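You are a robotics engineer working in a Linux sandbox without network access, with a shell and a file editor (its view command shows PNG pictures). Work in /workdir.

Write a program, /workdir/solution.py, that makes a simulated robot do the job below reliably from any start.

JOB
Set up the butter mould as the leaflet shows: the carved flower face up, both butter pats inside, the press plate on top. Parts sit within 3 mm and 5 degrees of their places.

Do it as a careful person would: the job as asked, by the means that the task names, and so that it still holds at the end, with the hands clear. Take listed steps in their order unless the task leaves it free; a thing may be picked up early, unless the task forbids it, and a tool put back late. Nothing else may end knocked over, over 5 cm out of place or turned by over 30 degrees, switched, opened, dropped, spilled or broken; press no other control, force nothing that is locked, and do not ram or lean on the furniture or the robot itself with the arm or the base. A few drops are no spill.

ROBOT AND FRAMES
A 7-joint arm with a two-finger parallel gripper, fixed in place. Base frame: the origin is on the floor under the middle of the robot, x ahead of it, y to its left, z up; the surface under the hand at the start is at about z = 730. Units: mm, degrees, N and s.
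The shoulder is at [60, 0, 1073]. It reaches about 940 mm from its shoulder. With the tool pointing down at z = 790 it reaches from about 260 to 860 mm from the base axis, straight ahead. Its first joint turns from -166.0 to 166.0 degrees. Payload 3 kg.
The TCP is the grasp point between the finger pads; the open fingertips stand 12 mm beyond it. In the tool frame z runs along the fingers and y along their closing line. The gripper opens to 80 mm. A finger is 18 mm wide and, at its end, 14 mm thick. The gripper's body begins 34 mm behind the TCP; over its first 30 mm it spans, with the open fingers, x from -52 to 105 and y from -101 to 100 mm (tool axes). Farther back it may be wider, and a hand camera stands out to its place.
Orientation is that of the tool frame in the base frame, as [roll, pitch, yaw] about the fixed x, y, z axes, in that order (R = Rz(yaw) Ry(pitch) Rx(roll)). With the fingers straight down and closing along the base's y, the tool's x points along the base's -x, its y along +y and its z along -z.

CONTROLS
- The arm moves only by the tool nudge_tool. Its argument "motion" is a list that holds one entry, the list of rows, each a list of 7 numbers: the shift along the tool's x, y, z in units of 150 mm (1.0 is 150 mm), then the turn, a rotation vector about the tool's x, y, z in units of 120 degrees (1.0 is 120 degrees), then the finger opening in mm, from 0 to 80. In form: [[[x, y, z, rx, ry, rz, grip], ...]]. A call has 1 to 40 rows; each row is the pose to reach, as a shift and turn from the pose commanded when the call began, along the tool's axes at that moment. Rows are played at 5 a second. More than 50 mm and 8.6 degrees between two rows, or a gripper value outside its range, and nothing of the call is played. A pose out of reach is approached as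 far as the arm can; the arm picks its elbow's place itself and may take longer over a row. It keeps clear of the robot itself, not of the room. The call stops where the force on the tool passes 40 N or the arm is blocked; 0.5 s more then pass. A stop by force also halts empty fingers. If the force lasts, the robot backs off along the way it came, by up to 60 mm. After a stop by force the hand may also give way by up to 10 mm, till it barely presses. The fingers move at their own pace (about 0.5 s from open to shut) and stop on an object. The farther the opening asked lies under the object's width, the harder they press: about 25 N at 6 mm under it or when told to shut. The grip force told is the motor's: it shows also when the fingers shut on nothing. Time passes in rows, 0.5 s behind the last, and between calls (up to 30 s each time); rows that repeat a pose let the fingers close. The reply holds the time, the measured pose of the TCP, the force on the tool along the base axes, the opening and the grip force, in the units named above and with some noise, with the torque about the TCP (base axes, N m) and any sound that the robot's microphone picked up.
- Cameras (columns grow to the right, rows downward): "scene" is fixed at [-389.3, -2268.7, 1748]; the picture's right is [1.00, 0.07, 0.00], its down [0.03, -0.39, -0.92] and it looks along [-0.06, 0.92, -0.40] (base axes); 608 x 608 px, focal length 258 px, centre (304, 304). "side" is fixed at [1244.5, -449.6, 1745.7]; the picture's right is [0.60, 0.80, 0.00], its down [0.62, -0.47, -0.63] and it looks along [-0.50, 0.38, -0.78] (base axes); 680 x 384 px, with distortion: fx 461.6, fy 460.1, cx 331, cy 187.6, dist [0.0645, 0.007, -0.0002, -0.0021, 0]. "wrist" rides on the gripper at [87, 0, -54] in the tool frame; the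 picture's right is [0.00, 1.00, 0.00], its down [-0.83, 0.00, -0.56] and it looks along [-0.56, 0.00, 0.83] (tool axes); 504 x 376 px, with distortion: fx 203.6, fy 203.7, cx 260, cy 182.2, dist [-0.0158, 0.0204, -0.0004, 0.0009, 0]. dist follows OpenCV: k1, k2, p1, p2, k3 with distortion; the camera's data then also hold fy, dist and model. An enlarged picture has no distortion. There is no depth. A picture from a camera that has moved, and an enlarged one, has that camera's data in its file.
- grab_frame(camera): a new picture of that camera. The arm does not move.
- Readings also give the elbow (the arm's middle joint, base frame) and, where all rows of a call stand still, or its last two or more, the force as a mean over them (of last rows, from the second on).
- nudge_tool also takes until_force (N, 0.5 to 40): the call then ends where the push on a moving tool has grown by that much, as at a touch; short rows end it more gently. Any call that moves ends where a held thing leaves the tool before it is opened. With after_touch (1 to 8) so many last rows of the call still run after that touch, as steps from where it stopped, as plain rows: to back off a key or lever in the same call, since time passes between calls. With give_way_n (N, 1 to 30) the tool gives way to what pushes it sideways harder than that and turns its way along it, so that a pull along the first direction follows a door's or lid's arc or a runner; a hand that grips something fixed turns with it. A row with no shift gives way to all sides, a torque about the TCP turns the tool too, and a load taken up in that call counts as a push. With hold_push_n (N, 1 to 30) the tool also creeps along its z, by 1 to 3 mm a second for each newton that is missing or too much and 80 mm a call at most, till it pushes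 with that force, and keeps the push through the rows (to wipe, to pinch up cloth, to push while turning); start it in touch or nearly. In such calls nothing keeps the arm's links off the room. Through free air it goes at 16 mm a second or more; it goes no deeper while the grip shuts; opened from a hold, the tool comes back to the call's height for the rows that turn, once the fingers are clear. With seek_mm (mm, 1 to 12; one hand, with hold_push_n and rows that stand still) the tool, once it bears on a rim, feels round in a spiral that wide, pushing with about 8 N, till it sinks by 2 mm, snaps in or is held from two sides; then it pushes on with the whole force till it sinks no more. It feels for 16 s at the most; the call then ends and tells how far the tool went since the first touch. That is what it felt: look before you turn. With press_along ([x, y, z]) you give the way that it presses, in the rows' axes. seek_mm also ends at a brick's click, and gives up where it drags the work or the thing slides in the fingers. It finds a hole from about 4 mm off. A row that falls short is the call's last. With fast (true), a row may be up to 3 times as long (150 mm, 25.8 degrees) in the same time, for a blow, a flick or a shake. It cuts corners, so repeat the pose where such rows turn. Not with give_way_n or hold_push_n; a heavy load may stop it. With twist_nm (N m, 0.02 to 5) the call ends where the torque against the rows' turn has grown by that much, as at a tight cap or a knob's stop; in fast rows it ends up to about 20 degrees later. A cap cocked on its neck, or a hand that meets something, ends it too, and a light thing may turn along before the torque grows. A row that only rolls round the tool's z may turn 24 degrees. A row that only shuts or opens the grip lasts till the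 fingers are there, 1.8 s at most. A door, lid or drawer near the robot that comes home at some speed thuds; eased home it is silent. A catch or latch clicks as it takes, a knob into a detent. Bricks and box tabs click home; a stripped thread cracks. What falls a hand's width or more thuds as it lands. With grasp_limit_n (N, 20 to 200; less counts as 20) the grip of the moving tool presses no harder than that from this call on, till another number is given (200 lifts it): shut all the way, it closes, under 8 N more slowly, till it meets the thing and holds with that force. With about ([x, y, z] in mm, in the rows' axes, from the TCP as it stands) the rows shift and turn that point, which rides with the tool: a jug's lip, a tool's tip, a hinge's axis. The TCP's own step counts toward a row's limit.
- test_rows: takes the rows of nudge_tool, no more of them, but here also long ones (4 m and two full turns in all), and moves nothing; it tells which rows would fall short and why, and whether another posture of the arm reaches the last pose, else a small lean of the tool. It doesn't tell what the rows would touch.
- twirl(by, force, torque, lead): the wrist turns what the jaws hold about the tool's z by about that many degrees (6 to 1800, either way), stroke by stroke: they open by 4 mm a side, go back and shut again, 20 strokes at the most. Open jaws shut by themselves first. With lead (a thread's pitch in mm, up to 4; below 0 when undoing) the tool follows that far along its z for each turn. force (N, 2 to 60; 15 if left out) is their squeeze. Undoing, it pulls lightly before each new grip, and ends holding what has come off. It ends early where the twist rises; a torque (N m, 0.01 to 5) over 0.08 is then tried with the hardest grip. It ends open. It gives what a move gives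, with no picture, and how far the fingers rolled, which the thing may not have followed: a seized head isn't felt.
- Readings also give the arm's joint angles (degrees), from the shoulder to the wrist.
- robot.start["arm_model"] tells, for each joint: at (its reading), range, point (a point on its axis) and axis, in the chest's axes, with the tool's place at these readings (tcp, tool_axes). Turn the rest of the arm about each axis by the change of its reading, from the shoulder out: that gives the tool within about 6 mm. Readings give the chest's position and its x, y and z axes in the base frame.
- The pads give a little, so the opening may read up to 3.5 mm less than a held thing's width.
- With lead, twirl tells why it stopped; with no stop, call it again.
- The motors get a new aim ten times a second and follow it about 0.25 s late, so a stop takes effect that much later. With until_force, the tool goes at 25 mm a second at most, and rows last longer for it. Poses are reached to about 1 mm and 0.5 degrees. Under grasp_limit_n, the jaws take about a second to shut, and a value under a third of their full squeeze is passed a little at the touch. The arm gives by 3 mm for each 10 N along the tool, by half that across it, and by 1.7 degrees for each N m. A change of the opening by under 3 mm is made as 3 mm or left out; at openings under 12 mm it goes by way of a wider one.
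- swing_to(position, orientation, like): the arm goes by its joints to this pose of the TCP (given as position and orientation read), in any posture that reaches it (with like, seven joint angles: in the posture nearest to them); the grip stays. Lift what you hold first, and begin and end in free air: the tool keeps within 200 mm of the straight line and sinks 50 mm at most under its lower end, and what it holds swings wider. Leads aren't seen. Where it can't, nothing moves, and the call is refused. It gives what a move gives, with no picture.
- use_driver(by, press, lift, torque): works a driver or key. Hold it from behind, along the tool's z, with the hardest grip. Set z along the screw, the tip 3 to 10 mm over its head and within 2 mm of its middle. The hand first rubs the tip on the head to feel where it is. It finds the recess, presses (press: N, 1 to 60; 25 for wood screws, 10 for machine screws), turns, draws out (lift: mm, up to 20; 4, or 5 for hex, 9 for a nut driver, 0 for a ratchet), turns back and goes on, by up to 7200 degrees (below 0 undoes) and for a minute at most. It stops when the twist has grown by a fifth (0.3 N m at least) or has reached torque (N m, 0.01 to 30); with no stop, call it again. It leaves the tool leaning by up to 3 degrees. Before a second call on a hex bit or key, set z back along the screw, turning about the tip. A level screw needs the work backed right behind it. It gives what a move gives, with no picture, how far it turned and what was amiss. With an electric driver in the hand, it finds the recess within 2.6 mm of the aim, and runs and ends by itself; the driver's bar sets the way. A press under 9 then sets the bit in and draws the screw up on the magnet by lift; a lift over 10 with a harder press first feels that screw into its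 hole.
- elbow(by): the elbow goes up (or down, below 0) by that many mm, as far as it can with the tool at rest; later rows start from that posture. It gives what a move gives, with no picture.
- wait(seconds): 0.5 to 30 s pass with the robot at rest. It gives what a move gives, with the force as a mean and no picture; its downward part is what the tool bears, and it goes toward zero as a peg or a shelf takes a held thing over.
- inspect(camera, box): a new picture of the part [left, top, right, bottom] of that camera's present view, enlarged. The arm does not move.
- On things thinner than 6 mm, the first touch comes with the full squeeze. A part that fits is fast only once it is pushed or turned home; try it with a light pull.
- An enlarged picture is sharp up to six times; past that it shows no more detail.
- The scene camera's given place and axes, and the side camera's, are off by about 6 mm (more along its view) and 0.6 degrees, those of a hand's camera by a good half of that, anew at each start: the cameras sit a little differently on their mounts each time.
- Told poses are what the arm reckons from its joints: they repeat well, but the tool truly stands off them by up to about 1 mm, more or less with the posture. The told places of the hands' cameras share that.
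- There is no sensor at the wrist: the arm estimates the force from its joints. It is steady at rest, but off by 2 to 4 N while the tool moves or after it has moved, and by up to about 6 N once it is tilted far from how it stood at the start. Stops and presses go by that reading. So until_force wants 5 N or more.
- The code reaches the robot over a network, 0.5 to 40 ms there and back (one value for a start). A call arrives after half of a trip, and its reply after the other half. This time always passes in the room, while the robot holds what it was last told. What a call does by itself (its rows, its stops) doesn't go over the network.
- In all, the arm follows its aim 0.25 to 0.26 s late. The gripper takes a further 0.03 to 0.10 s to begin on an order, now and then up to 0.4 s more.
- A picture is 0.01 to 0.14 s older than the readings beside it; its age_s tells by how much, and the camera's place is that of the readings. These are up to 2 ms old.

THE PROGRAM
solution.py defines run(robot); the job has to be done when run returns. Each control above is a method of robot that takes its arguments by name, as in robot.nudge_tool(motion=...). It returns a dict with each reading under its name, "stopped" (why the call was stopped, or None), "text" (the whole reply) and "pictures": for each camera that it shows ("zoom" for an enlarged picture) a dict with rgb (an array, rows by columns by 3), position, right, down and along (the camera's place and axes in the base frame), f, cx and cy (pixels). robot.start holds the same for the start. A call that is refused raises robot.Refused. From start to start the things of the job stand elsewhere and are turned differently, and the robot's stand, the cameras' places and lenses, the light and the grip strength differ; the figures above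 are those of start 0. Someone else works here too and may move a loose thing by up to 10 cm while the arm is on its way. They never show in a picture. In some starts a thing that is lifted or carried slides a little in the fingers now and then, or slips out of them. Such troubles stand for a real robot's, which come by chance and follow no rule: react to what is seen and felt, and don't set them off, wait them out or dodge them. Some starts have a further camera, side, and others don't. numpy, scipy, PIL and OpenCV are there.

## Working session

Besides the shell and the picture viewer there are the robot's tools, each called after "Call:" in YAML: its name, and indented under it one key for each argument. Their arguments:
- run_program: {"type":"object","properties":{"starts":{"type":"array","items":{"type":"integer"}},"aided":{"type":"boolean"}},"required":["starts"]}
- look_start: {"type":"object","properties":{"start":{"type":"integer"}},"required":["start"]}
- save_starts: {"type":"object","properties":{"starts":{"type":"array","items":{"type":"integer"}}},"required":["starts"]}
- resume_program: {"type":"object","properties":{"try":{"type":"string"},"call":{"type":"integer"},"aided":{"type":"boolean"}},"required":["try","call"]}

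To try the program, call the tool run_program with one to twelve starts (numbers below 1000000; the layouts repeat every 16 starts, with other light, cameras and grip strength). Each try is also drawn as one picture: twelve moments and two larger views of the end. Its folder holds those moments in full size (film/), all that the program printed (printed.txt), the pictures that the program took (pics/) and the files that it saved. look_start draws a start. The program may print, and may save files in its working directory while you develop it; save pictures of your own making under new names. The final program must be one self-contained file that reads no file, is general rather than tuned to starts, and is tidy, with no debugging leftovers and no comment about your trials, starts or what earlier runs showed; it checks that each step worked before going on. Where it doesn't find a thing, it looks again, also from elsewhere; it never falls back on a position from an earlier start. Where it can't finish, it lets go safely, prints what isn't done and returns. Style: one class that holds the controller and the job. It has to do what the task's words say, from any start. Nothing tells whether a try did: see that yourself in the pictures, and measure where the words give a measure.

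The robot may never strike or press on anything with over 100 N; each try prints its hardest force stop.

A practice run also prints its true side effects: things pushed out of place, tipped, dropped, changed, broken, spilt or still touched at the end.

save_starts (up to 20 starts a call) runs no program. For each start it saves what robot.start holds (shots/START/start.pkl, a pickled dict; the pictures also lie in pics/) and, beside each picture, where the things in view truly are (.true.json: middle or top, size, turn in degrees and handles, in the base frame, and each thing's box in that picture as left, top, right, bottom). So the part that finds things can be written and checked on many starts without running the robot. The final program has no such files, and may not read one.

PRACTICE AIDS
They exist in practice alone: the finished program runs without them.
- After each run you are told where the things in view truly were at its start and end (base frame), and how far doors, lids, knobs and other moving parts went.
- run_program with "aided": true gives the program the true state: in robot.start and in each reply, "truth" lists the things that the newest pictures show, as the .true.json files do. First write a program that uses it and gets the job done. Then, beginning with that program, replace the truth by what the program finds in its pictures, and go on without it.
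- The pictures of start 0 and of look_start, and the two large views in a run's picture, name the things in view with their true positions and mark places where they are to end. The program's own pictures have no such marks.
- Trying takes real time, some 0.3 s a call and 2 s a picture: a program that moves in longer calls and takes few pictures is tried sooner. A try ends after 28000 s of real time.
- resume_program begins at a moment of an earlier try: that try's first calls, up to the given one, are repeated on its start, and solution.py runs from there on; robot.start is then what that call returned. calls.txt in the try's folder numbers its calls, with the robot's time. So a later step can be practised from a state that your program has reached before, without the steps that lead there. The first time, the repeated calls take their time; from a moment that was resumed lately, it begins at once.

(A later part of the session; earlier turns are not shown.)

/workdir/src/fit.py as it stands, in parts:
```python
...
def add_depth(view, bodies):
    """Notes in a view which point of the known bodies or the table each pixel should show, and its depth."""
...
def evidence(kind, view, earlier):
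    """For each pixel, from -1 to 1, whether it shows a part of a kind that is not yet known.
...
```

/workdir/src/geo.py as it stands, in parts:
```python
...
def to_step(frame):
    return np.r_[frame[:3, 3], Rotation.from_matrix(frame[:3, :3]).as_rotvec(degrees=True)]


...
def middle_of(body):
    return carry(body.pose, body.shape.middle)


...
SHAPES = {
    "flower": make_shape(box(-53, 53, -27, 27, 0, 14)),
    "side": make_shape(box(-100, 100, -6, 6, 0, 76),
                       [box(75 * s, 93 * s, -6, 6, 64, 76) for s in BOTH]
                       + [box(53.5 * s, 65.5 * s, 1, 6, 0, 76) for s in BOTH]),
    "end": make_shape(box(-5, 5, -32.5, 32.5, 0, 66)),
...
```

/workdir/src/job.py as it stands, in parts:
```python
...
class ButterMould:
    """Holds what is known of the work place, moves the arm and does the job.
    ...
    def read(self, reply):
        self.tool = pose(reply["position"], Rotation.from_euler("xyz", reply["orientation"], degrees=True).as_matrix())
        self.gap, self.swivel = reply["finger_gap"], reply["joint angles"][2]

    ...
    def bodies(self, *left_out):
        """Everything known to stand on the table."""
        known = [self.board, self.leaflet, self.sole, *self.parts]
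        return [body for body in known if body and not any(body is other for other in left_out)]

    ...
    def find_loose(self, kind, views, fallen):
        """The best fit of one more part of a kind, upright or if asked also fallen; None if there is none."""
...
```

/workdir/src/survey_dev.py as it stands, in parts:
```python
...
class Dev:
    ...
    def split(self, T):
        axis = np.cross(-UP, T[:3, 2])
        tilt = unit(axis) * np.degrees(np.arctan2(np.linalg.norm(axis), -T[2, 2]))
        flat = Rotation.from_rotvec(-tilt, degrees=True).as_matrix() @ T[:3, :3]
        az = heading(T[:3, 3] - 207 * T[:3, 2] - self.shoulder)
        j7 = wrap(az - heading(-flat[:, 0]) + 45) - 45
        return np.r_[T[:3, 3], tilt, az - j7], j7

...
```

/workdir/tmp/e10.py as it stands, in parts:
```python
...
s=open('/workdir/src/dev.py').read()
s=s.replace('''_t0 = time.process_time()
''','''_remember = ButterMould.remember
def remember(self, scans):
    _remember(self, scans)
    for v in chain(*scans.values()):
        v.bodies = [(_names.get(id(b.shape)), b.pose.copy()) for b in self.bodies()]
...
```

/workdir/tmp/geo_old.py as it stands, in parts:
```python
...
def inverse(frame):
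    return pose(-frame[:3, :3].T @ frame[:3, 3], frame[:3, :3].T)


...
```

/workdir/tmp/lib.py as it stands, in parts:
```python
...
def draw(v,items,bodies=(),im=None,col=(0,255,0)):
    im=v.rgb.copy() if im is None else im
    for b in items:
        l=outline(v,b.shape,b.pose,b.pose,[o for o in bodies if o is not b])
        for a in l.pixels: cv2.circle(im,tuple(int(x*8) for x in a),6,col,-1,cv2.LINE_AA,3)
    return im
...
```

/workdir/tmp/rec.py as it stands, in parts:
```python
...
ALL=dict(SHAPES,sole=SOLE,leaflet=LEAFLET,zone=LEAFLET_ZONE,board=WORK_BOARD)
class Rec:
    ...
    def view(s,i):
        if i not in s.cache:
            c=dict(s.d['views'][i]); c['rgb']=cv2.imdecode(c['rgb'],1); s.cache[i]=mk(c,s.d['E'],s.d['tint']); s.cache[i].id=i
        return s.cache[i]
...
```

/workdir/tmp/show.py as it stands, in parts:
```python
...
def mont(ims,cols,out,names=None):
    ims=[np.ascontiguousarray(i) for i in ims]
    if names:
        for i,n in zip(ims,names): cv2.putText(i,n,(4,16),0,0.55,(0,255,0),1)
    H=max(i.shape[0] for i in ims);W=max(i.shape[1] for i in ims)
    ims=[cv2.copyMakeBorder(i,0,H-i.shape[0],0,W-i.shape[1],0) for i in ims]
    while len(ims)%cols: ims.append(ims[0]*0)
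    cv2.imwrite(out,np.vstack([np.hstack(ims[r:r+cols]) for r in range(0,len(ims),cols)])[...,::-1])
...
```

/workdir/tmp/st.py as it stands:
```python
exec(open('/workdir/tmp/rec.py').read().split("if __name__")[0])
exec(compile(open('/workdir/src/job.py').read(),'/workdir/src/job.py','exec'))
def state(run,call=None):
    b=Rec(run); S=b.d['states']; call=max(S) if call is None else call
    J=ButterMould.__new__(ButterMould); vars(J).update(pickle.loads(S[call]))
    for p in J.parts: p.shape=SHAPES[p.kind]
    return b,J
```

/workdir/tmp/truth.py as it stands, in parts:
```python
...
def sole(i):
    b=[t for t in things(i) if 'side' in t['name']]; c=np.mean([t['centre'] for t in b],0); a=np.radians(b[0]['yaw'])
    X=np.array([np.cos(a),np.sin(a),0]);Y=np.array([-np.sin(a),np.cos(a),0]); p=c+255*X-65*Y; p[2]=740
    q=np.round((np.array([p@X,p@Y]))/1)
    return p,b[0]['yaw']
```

```bash
cd /workdir && export OMP_NUM_THREADS=1; grep "fit#" runs/027_start22/log.txt | grep "v \[5[2-5]\]" | grep side | cut -c1-160;  grep -v misfit runs/027_start19/log.txt | sed -n '/> advance side t=485/,/would not go in/p' | grep -m1 -B9 "lower False" | cut -c1-170; python3 tmp/rec.py 027_start22 2 o175 o184; cp tmp/a.png tmp/b.png
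```

```text
      fit#175 side v [52] [ -0.43 -33.98  27.94   0.08  -0.41   0.18] d [-0.1   0.09  0.18  0.03 -0.08  0.  ] s=0.99 e=0.17 n=71
      fit#176 side v [52] [ -0.55 -33.98  27.97   0.08  -0.36   0.18] d [-0.21  0.1   0.21  0.03 -0.03  0.  ] s=0.99 e=0.17 n=71
      fit#178 side v [53] [  3.04 -36.33  52.37   0.12  -1.38   0.12] d [ 2.48  0.24  0.37  0.03 -1.68  0.05] s=0.80 e=0.42 n=60
      fit#179 side v [53] [  3.16 -36.3   52.5    0.13  -1.34   0.1 ] d [ 2.59  0.27  0.49  0.03 -1.64  0.03] s=0.85 e=0.37 n=57
      fit#181 side v [54] [ -0.26 -36.71  34.9    0.13  -0.64   0.07] d [-0.79  0.06 -0.89  0.   -0.68  0.06] s=0.81 e=0.42 n=62
      fit#182 side v [54] [ -1.94 -36.73  35.14   0.12  -0.12   0.04] d [-2.46  0.03 -0.65 -0.01 -0.15  0.03] s=0.86 e=0.38 n=67
      fit#184 side v [55] [ -0.92 -34.35  29.38  -0.     0.41   0.  ] d [-0.66 -0.29  2.35 -0.02  0.62 -0.1 ] s=0.83 e=0.34 n=64
      fit#185 side v [55] [  0.21 -34.31  29.6    0.02   0.52  -0.03] d [ 0.47 -0.24  2.56  0.01  0.73 -0.13] s=0.84 e=0.29 n=61
    play 20 u [ 2.49 36.12 84.97] err [-0.01  0.27 -0.19] gap=12.1 g=20.0 F=[0.0, -0.9, -4.4] str=612 J=[49, 44, 4, 90, -5, 46, 100] 
    play 20 u [ 0.95 34.27 80.27] err [ 0.18 -0.26 -0.49] gap=12.1 g=20.6 F=[0.6, 1.0, -2.5] str=611 J=[49, 44, 4, 91, -5, 46, 100] 
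    play 1 u [ 0.81 34.27 80.07] err [ 0.18 -0.38 -0.54] gap=12.1 g=19.9 F=[1.2, 0.4, -2.4] str=611 J=[49, 44, 4, 91, -5, 46, 100] 
      fit#209 side v [69] [ -0.73  33.82  26.5    0.57   0.11 179.94] d [ 0.71 -0.3  -0.03 -0.03 -0.54 -0.15] s=0.86 e=0.18 n=84
      fit#210 side v [69] [ -1.96  33.77  26.12   1.67   0.13 179.87] d [ 1.94 -0.25 -0.41 -0.02 -1.24 -0.21] s=0.87 e=0.17 n=85
      fit#211 mould v [69] d [ 0.13 -0.21  0.27  0.03  0.02 -0.1 ] s=0.89 e=0.29 n=210
< see_work seat [ -0.  34.  20.   0.   0. 180.] grip [  -1.19   -0.38   53.58   -2.38    0.54 -179.47]
> lower   t=523 call=245 cpu=201
    play 2 u [-0.69 35.26 77.33] err [ 1.35  0.48 -6.79] gap=12.1 g=20.4 F=[0.7, 0.4, -0.6] str=612 J=[49, 45, 3, 90, -5, 45, 100] stopped in row 3: the force on the tool
< lower False [  -2.07   34.9    23.76   -0.3     0.04 -179.96]
```

View /workdir/tmp/a.png

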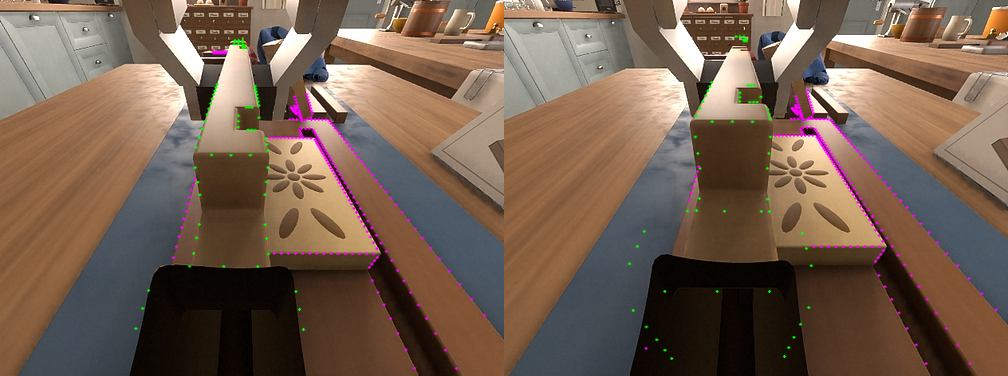

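```bash
cd /workdir && export OMP_NUM_THREADS=1; grep "fit#" runs/027_start19/log.txt | grep "v \[\(6[6-9]\|7[0-2]\)\]" | cut -c1-160; python3 tmp/rec.py 027_start19 3 o203 o209 o212
```

```text
      fit#200 side v [66] [ -1.07  35.41 115.91   0.41  -0.19 179.79] d [ 0.73  0.44  0.86 -0.15 -0.33 -0.08] s=0.84 e=0.22 n=83
      fit#201 side v [66] [ -2.6   35.47 115.96   1.39  -0.21 179.77] d [ 2.26  0.39  0.91 -0.16 -0.95 -0.09] s=0.84 e=0.24 n=85
      fit#202 mould v [66] d [-0.42  0.23  0.4   0.15  0.07 -0.05] s=0.89 e=0.42 n=409
      fit#203 side v [67] [ -0.24  36.59  52.04   0.67  -0.48 179.69] d [ 0.77  0.08 -0.12 -0.1  -0.57 -0.16] s=0.86 e=0.18 n=83
      fit#204 side v [67] [ -1.86  36.56  51.59   2.09  -0.5  179.59] d [ 2.38  0.11 -0.57 -0.11 -1.48 -0.24] s=0.86 e=0.17 n=85
      fit#205 mould v [67] d [ 0.05  0.09  0.35  0.05  0.07 -0.04] s=0.90 e=0.28 n=316
      fit#206 side v [68] [ -1.09  36.92  36.11   0.48  -0.27 179.6 ] d [ 0.66 -0.17 -0.35 -0.06 -0.28 -0.13] s=0.86 e=0.17 n=84
      fit#207 side v [68] [ -2.76  36.9   35.75   1.85  -0.26 179.54] d [ 2.34 -0.14 -0.71 -0.06 -1.16 -0.18] s=0.86 e=0.16 n=85
      fit#208 mould v [68] d [0.08 0.05 0.23 0.02 0.06 0.  ] s=0.92 e=0.30 n=262
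      fit#209 side v [69] [ -0.73  33.82  26.5    0.57   0.11 179.94] d [ 0.71 -0.3  -0.03 -0.03 -0.54 -0.15] s=0.86 e=0.18 n=84
      fit#210 side v [69] [ -1.96  33.77  26.12   1.67   0.13 179.87] d [ 1.94 -0.25 -0.41 -0.02 -1.24 -0.21] s=0.87 e=0.17 n=85
      fit#211 mould v [69] d [ 0.13 -0.21  0.27  0.03  0.02 -0.1 ] s=0.89 e=0.29 n=210
      fit#212 side v [70] [   0.12   36.4    51.97    0.56    0.13 -179.87] d [-0.23 -0.07 -0.29 -0.06  0.55  0.08] s=0.86 e=0.16 n=86
      fit#213 side v [70] [   0.43   36.42   52.06    0.86    0.14 -179.86] d [-0.54 -0.08 -0.19 -0.06  0.74  0.1 ] s=0.86 e=0.16 n=86
      fit#214 mould v [70] d [-0.07  0.13  0.5   0.06  0.04  0.07] s=0.89 e=0.24 n=311
      fit#215 side v [71] [   0.28   36.34   36.33    0.79    0.2  -179.9 ] d [-0.12  0.01  0.02 -0.08  0.12  0.04] s=0.86 e=0.14 n=86
      fit#216 side v [71] [   0.37   36.34   36.37    0.88    0.2  -179.89] d [-0.21  0.01  0.06 -0.07  0.18  0.05] s=0.86 e=0.15 n=87
      fit#217 mould v [71] d [-0.06 -0.02  0.19  0.02  0.04  0.01] s=0.90 e=0.26 n=259
      fit#218 side v [72] [ -0.24  33.86  26.6    0.06   0.11 179.85] d [ 0.23 -0.06  0.33 -0.07 -0.14 -0.03] s=0.86 e=0.15 n=85
      fit#219 side v [72] [ -0.44  33.86  26.66   0.16   0.12 179.86] d [ 0.43 -0.06  0.38 -0.07 -0.2  -0.02] s=0.86 e=0.15 n=85
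      fit#220 mould v [72] d [-0.09 -0.16  0.41  0.02  0.03 -0.05] s=0.92 e=0.27 n=208
```

View /workdir/tmp/a.png

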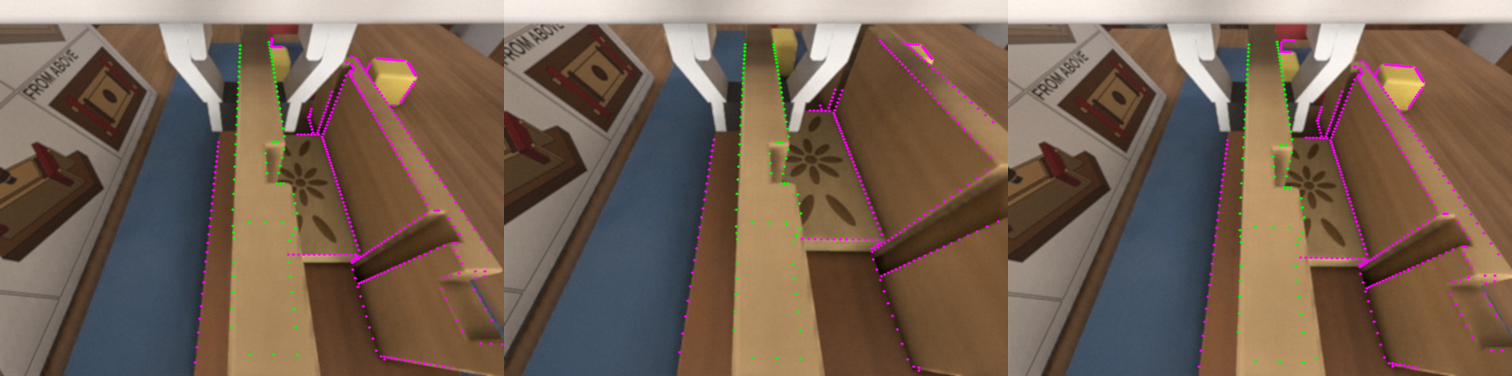

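```bash
cd /workdir && export OMP_NUM_THREADS=1; grep -v "misfit\|    play" runs/027_start22/log.txt | sed -n '/end board was dropped/,$p' | grep "^< find_loose\|fit#.* end v \[[0-9]*\] " | cut -c1-170 | head -12; cat > tmp/srch.py <<'E'
# replay a recorded search: srch(run, n) -> job, kind, views
exec(open('/workdir/tmp/st.py').read())
def srch(run,n):
    b=Rec(run); S=b.d['searches'][n]
    J=ButterMould.__new__(ButterMould); vars(J).update(pickle.loads(S['state']))
    for p in J.parts: p.shape=SHAPES[p.kind]
    V=[]
    for i,cam,e in S['views']:
        v=b.view(i); v.camera=cam; v.earlier=None
        if e:
            v.earlier=b.view(e[0]); v.earlier.camera=e[1]; add_depth(v.earlier,[Record(shape=ALL[k],pose=p) for k,p in e[2]])
        V.append(v)
    return b,J,S['kind'],V
def show(J,kind,V,found,which=None,scale=1.0,cols=3):
    ims=[]
    for v in V if which is None else [V[i] for i in which]:
        add_depth(v,J.bodies()); e=evidence(kind,v,v.earlier); im=v.rgb.copy()
        for f,c in zip(found,((0,255,0),(255,0,255),(0,255,255))): im=draw(v,[f],J.bodies(),im,c)
        m=np.dstack([np.clip(e,0,1),np.clip(e,0,1),np.clip(-e,0,1)*.6])*255
        ims+= [(im,m.astype(np.uint8))]
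    ims=[a for a,_ in ims]+[m for _,m in ims]
    mont([cv2.resize(i[::-1,::-1],None,fx=scale,fy=scale,interpolation=cv2.INTER_AREA) for i in ims],cols,'/workdir/tmp/a.png')
if __name__=='__main__':
    b,J,kind,V=srch(sys.argv[1],int(sys.argv[2])); print([(i,s['kind'],s['call']) for i,s in enumerate(b.d['searches'])][:8],len(V))
    t=time.time(); f=J.find_loose(kind,V,True); print(kind,f and (middle_of(f),to_step(inverse(J.sole.pose)@f.pose),f.support,f.colour,f.error),time.time()-t)
    show(J,kind,V,[f] if f else [],[int(a) for a in sys.argv[3].split(',')],0.9)
E
python3 tmp/srch.py 027_start22 3 6,7,8
```

```text
< find_loose end [-182.45  -29.17    2.34  -90.42   -0.13 -155.57] mid [620.76 343.13 758.48] s=0.89 c=0.89 e=0.34 n=668
      fit#331 end v [109] [-318.94  -66.44    1.42   -1.06   -0.08   -0.17] d [ 0.26 -1.34 -0.06 -1.1   0.01 -0.22] s=0.98 e=0.19 n=93
      fit#332 end v [109] [-318.91  -66.3     1.77   -0.03   -0.1    -0.2 ] d [ 0.01 -0.45 -0.   -0.    0.01 -0.03] s=0.98 e=0.17 n=93
      fit#333 end v [110] [ 59.61  -0.44 115.61  -5.53   0.21  -0.11] d [ 0.12  0.19 -0.42  0.41 -0.17 -0.06] s=0.99 e=0.13 n=88
      fit#334 end v [110] [ 59.61  -0.37 115.59  -5.44   0.22  -0.11] d [ 0.12  0.26 -0.43  0.5  -0.17 -0.06] s=0.99 e=0.13 n=88
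      fit#338 end v [111] [ 59.52  -0.31 114.35  -6.02   0.17  -0.06] d [ 0.15  0.21 -0.26 -0.02 -0.11 -0.06] s=0.97 e=0.16 n=89
      fit#339 end v [111] [ 59.3   -0.17 112.73  -7.34   0.09   0.34] d [-0.06  0.52 -1.87 -1.34 -0.21  0.33] s=0.95 e=0.20 n=89
      fit#343 end v [112] [ 59.97  -1.   102.88  -5.8    0.16  -0.05] d [ 0.11 -0.    0.24  0.11 -0.05 -0.02] s=0.99 e=0.12 n=88
      fit#344 end v [112] [ 59.97  -1.02 102.97  -5.72   0.16  -0.05] d [ 0.11 -0.03  0.33  0.19 -0.04 -0.02] s=0.99 e=0.12 n=88
      fit#348 end v [113] [59.27  0.54 86.61  0.19 -0.24  0.09] d [-0.1   0.18 -0.05 -0.07 -0.05  0.1 ] s=0.98 e=0.16 n=81
      fit#349 end v [113] [59.24  2.01 86.65 -0.67 -0.2   0.05] d [-0.14  1.66 -0.01 -0.93 -0.02  0.05] s=0.96 e=0.15 n=78
      fit#360 end v [120] [-184.82  -29.31   -0.72  -91.48   -0.02 -154.8 ] d [-1.22  0.21 -3.3   0.03 -0.8   0.12] s=0.96 e=0.08 n=90
[(0, 'flower', 86), (1, 'side', 158), (2, 'side', 242), (3, 'end', 379), (4, 'end', 453), (5, 'end', 488), (6, 'end', 523), (7, 'end', 558)] 6
end (array([620.76, 343.13, 758.48]), array([-182.45,  -29.17,    2.34,  -90.42,   -0.13, -155.57]), np.float64(0.8934475367029425), np.float32(0.89498335), np.float64(0.3404899020059903)) 8.33238410949707Traceback (most recent call last):
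  File "/workdir/tmp/srch.py", line 26, in <module>
    show(J,kind,V,[f] if f else [],[int(a) for a in sys.argv[3].split(',')],0.9)
    ~~~~^^^^^^^^^^^^^^^^^^^^^^^^^^^^^^^^^^^^^^^^^^^^^^^^^^^^^^^^^^^^^^^^^^^^^^^^
  File "/workdir/tmp/srch.py", line 16, in show
    for v in V if which is None else [V[i] for i in which]:
                                      ~^^^
IndexError: list index out of range
```

View /workdir/tmp/a.png

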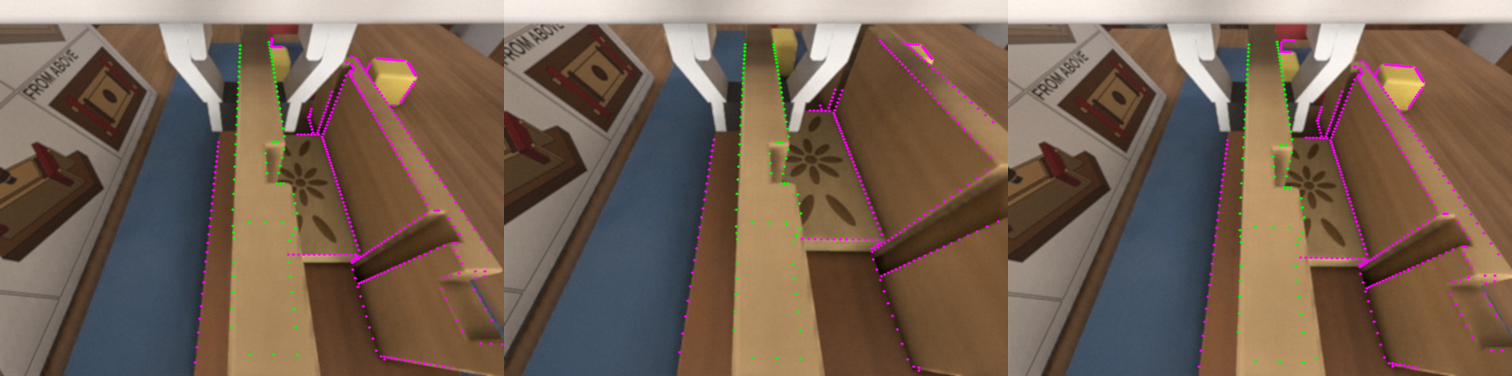

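```bash
cd /workdir; ls; wc -l src/*.py; cat build.sh; cat src/geo.py
```

```text
build.sh
old
pics
runs
shots
solution.py
src
start0
tmp
   129 src/dev.py
   405 src/fit.py
   257 src/geo.py
   773 src/job.py
   310 src/plan.py
   115 src/survey_dev.py
  1989 total
#!/bin/bash
cd /workdir; cat src/geo.py src/fit.py src/plan.py src/job.py > solution.py
[ "$1" = final ] || cat src/dev.py >> solution.py
[ "$1" = drop ] && echo "DROPS = $2" >> solution.py
python3 -c "import ast;ast.parse(open('solution.py').read())"
"""Sets up the butter mould as the leaflet shows, guided by the wrist camera and by touch.

Lengths are in mm and angles in degrees; poses are 4 x 4 matrices. A part's origin is the middle
of its underside. The mould's frame is the sole's: x along it, y towards the leaflet, z up.
A body is a record of a shape and its pose.
"""
from functools import lru_cache
from itertools import chain, permutations, product, zip_longest
from types import SimpleNamespace as Record

import cv2
import numpy as np
from numpy.linalg import inv as inverse
from scipy.ndimage import gaussian_filter1d, maximum_filter1d
from scipy.optimize import least_squares
from scipy.spatial.transform import Rotation

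UP = np.array([0.0, 0.0, 1.0])
X, Y, Z = np.eye(3)
BOTH = (1, -1)


# ---------------------------------------------------------------- poses

def pose(position=(0, 0, 0), rotation=None):
    matrix = np.eye(4)
    matrix[:3, 3] = position
    if rotation is not None:
        matrix[:3, :3] = rotation
    return matrix


def shift(x=0.0, y=0.0, z=0.0):
    return pose((x, y, z))


def turn(axis, angle):
    return pose(rotation=Rotation.from_euler(axis, angle, degrees=True).as_matrix())


def carry(frame, points):
    return np.asarray(points, float) @ frame[:3, :3].T + frame[:3, 3]


def from_step(step):
    """The pose of a shift and a rotation vector, given as six numbers."""
    return pose(step[:3], Rotation.from_rotvec(step[3:], degrees=True).as_matrix())


def to_step(frame):
    return np.r_[frame[:3, 3], Rotation.from_matrix(frame[:3, :3]).as_rotvec(degrees=True)]


def apart(first, second):
    """The distance and the angle between two poses."""
    return np.linalg.norm(to_step(inverse(first) @ second).reshape(2, 3), axis=1)


def unit(vectors):
    return vectors / np.maximum(np.linalg.norm(vectors, axis=-1, keepdims=True), 1e-9)


def dot(first, second):
    return (first * second).sum(-1, keepdims=True)


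def heading(vectors):
    return np.degrees(np.arctan2(vectors[..., 1], vectors[..., 0]))


def wrap(angle):
    return (angle + 180) % 360 - 180


def upward_axis(place):
    """The axis of a frame that points up the most, with its sign."""
    axis = np.abs(place[2, :3]).argmax()
    return np.eye(3)[axis] * np.sign(place[2, axis])


def levelled(place, point, axis=None):
    """A frame turned about a point till one of its axes, by default the most upward, points straight up."""
    righting = Rotation.align_vectors([UP], [place[:3, :3] @ (upward_axis(place) if axis is None else axis)])[0]
    return pose(point, righting.as_matrix()) @ pose(-point) @ place


def lattice(*axes):
    """All combinations of the given values, one to a row."""
    return np.stack(np.meshgrid(*axes, indexing="ij"), -1).reshape(-1, len(axes)).astype(float)


# ---------------------------------------------------------------- shapes made of boxes

def box(x0, x1, y0, y1, z0, z1):
    return np.sort(np.array([[x0, y0, z0], [x1, y1, z1]], float), axis=0)


def bounds_of(boxes):
    return np.array([boxes[:, 0].min(0), boxes[:, 1].max(0)])


def inside(points, boxes):
    return ((points[..., None, :] > boxes[:, 0]) & (points[..., None, :] < boxes[:, 1])).all(-1).any(-1)


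def ray_spans(starts, rays, boxes):
    """How far along each ray it enters and leaves each box."""
    enter, leave = -np.inf, np.inf
    for axis in range(3):
        start, ray = starts[..., axis, None], rays[..., axis, None]
        first, second = ((boxes[:, end, axis] - start) / np.where(np.abs(ray) < 1e-9, 1e-9, ray) for end in (0, 1))
        enter, leave = np.maximum(enter, np.minimum(first, second)), np.minimum(leave, np.maximum(first, second))
    return enter, leave


def surface(boxes, spacing):
    """Points on the outer faces of a set of boxes, and the normals there."""
    points, normals = [], []
    for corners, axis, end in product(boxes, range(3), range(2)):
        lines = [np.linspace(low, high, int(np.ceil((high - low) / spacing)) + 1) for low, high in corners.T]
        lines[axis] = corners[end, axis:axis + 1]
        points.append(lattice(*lines))
        normals.append(np.tile(np.eye(3)[axis] * (2 * end - 1), (len(points[-1]), 1)))
    points, normals = np.vstack(points), np.vstack(normals)
    outer = ~inside(points + 0.1 * normals, boxes + [[-0.01], [0.01]])
    return points[outer], normals[outer]


def outer_edges(grid, filled, bevel, spacing):
    """Points along the convex edges of a grid's filled cells: place, direction and both normals."""
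    edges, axes = [], np.eye(3)
    for along in range(3):
        first, second = (along + 1) % 3, (along + 2) % 3
        padded = np.pad(filled.transpose(first, second, along), 1)
        for i, j, a, b in product(range(len(grid[first])), range(len(grid[second])), range(2), range(2)):
            around = padded[i:i + 2, j:j + 2]
            convex = around[a, b] & (around.sum((0, 1)) == 1)
            for low, high in grid[along][np.flatnonzero(np.diff(convex))].reshape(-1, 2):
                low, high = low + bevel + 0.5, high - bevel - 0.5
                count = int(np.clip(round((high - low) / spacing), 3, 40))
                for at in low + (np.arange(count) + 0.5) / count * (high - low):
                    point = grid[first][i] * axes[first] + grid[second][j] * axes[second] + at * axes[along]
                    edges.append([point, axes[along], (1 - 2 * a) * axes[first], (1 - 2 * b) * axes[second]])
    return np.array(edges)


def make_shape(solid, cuts=(), extras=(), bevel=1.0, spacing=3.0):
    """The shape of a box less some cuts. Extras hide and collide, but give no edges to fit."""
    every = np.array([solid, *cuts])
    grid = [np.unique(every[:, :, axis]) for axis in range(3)]
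    cells = np.stack(np.meshgrid(*[(line[1:] + line[:-1]) / 2 for line in grid], indexing="ij"), -1)
    filled = ~inside(cells, every[1:])
    boxes, left = [], filled.copy()
    while left.any():
        low = np.argwhere(left)[0]
        high = low + 1
        for axis, more in enumerate(np.eye(3, dtype=int)):
            while high[axis] < left.shape[axis] and filled[tuple(map(slice, low, high + more))].all():
                high += more
        left[tuple(map(slice, low, high))] = False
        boxes.append([[grid[axis][i] for axis, i in enumerate(end)] for end in (low, high)])
    skin, normals = surface(np.array(boxes), 2 * spacing)
    boxes = np.array([*boxes, *extras])
    return Record(boxes=boxes, bevel=bevel, edges=outer_edges(grid, filled, bevel, spacing), skin=skin,
                  normals=normals, middle=solid.mean(0), bounds=bounds_of(boxes))


def joined(shapes, places):
    """One shape made of several that stand square to each other."""
    boxes, edges = [], []
    for shape, place in zip(shapes, places):
        boxes.append(np.sort(carry(place, shape.boxes), axis=1))
        if shape.bevel < 2:
            edges.append(shape.edges @ place[:3, :3].T + np.outer([1, 0, 0, 0], place[:3, 3]))
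    boxes = np.vstack(boxes)
    return Record(boxes=boxes, bevel=0.6, edges=np.vstack(edges), middle=shapes[0].middle, bounds=bounds_of(boxes))


def corners_of(body):
    return carry(body.pose, lattice(*body.shape.bounds.T))


def middle_of(body):
    return carry(body.pose, body.shape.middle)


def distance_between(first, second):
    return np.linalg.norm(middle_of(first) - middle_of(second))


def resting(shape, rotation, foot):
    """The pose of a shape, so turned, with its middle over a point and its lowest corner level with that."""
    depth = ((shape.skin - shape.middle) @ rotation[2, :3]).min()
    return pose(foot - depth * UP) @ rotation @ pose(-shape.middle)


# ---------------------------------------------------------------- the things of the job

TABLE_HEIGHT, BOARD_THICKNESS = 730.0, 10.0
WORK_BOARD = make_shape(box(-380, 380, -140, 140, -BOARD_THICKNESS, 0), spacing=20, bevel=0.3,
                        extras=[box(-325, -185, 3, 107, 0, 16), box(-343, -237, -99, -51, 0, 16)])
LEAFLET = make_shape(box(-210, 210, 0, 3, 0, 305), extras=[box(-210, 210, 3, 150, 0, 305)], bevel=0, spacing=6)
LEAFLET_ZONE = make_shape(box(-350, 350, -18, 160, 0, 320), spacing=100)
LEAFLET_PLACE = shift(0, 170, -BOARD_THICKNESS) @ turn("x", -30)
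SOLE = make_shape(box(-125, 125, -65, 65, 0, 30), [box(-101, 101, 27 * s, 41 * s, 20, 30) for s in BOTH],
                  [box(28 * s, 36 * s, -4, 4, 30, 36) for s in BOTH], bevel=0.3, spacing=4)
KNOB_HEIGHT = 42.0
SHAPES = {
    "flower": make_shape(box(-53, 53, -27, 27, 0, 14)),
    "side": make_shape(box(-100, 100, -6, 6, 0, 76),
                       [box(75 * s, 93 * s, -6, 6, 64, 76) for s in BOTH]
                       + [box(53.5 * s, 65.5 * s, 1, 6, 0, 76) for s in BOTH]),
    "end": make_shape(box(-5, 5, -32.5, 32.5, 0, 66)),
    "clamp": make_shape(box(-8, 8, -53, 53, 0, 52), [box(-8, 8, -41, 41, 0, 24)]),
    "pat": make_shape(box(-24.5, 24.5, -25, 25, 0, 42), bevel=5),
    "press": make_shape(box(-53, 53, -27, 27, 2, 16),
                        extras=[box(-45, 45, -19, 19, 0, 2), box(-8, 8, -8, 8, 16, 28), box(-16, 16, -16, 16, 28, 54)]),
}

# The range of tints of each thing's lit faces, less the sole's. Tints are differences of logarithms: hue (red and
# blue against green, which neither shade nor glare changes), paleness (blue against red) and light (green).
COLOURS = {
    "flower": box(-0.19, -0.06, 0.16, 0.5, 0.35, 1.1),
    "side": box(-0.14, -0.04, 0.1, 0.45, 0.3, 1.1),
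    "end": box(0.08, 0.18, -0.15, 0.35, -1.1, 0.2),
    "clamp": box(0.6, 1.15, -0.5, 0.2, -1.3, 0.1),
    "pat": box(-0.6, -0.38, -0.25, 0.15, 0.3, 1.2),
    "press": box(-0.16, -0.06, 0.12, 0.4, 0.25, 1.0),
    "knob": box(0.05, 0.2, 0.0, 0.4, -1.2, 0.1),
}
IN_SHADE = box(-0.1, 0.1, -0.3, 0.1, -2, 0.5)
PALE_WOOD = ("flower", "side", "press")


# The turns about its middle that leave a part as it was, and those that change it only a little.
SAME = {"flower": ["z"], "side": [], "end": ["z", "x", "y"], "clamp": ["z"], "pat": ["z", "x", "y"], "press": ["z"]}
NEARLY_SAME = {"flower": [("x", 180)], "side": [("z", 180)], "end": [("x", 90)], "pat": [("z", 90)]}
NEARLY_SQUARE = ("end", "pat")


def own_turns(kind, turns):
    """No turn, and the given ones about a part's middle."""
    middle = pose(SHAPES[kind].middle)
    return [np.eye(4), *(middle @ turn(*one) @ inverse(middle) for one in turns)]


def alike(kind):
    return own_turns(kind, [(axis, 180) for axis in SAME[kind]])


def upright(part):
    return any((part.pose @ turned)[2, 2] > 0.75 for turned in alike(part.kind))


def stance_of(part):
    """A turn that lays a part level and square, with the same side up as now."""
    return pose(rotation=Rotation.align_vectors([UP], [upward_axis(part.pose)])[0].as_matrix())
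```

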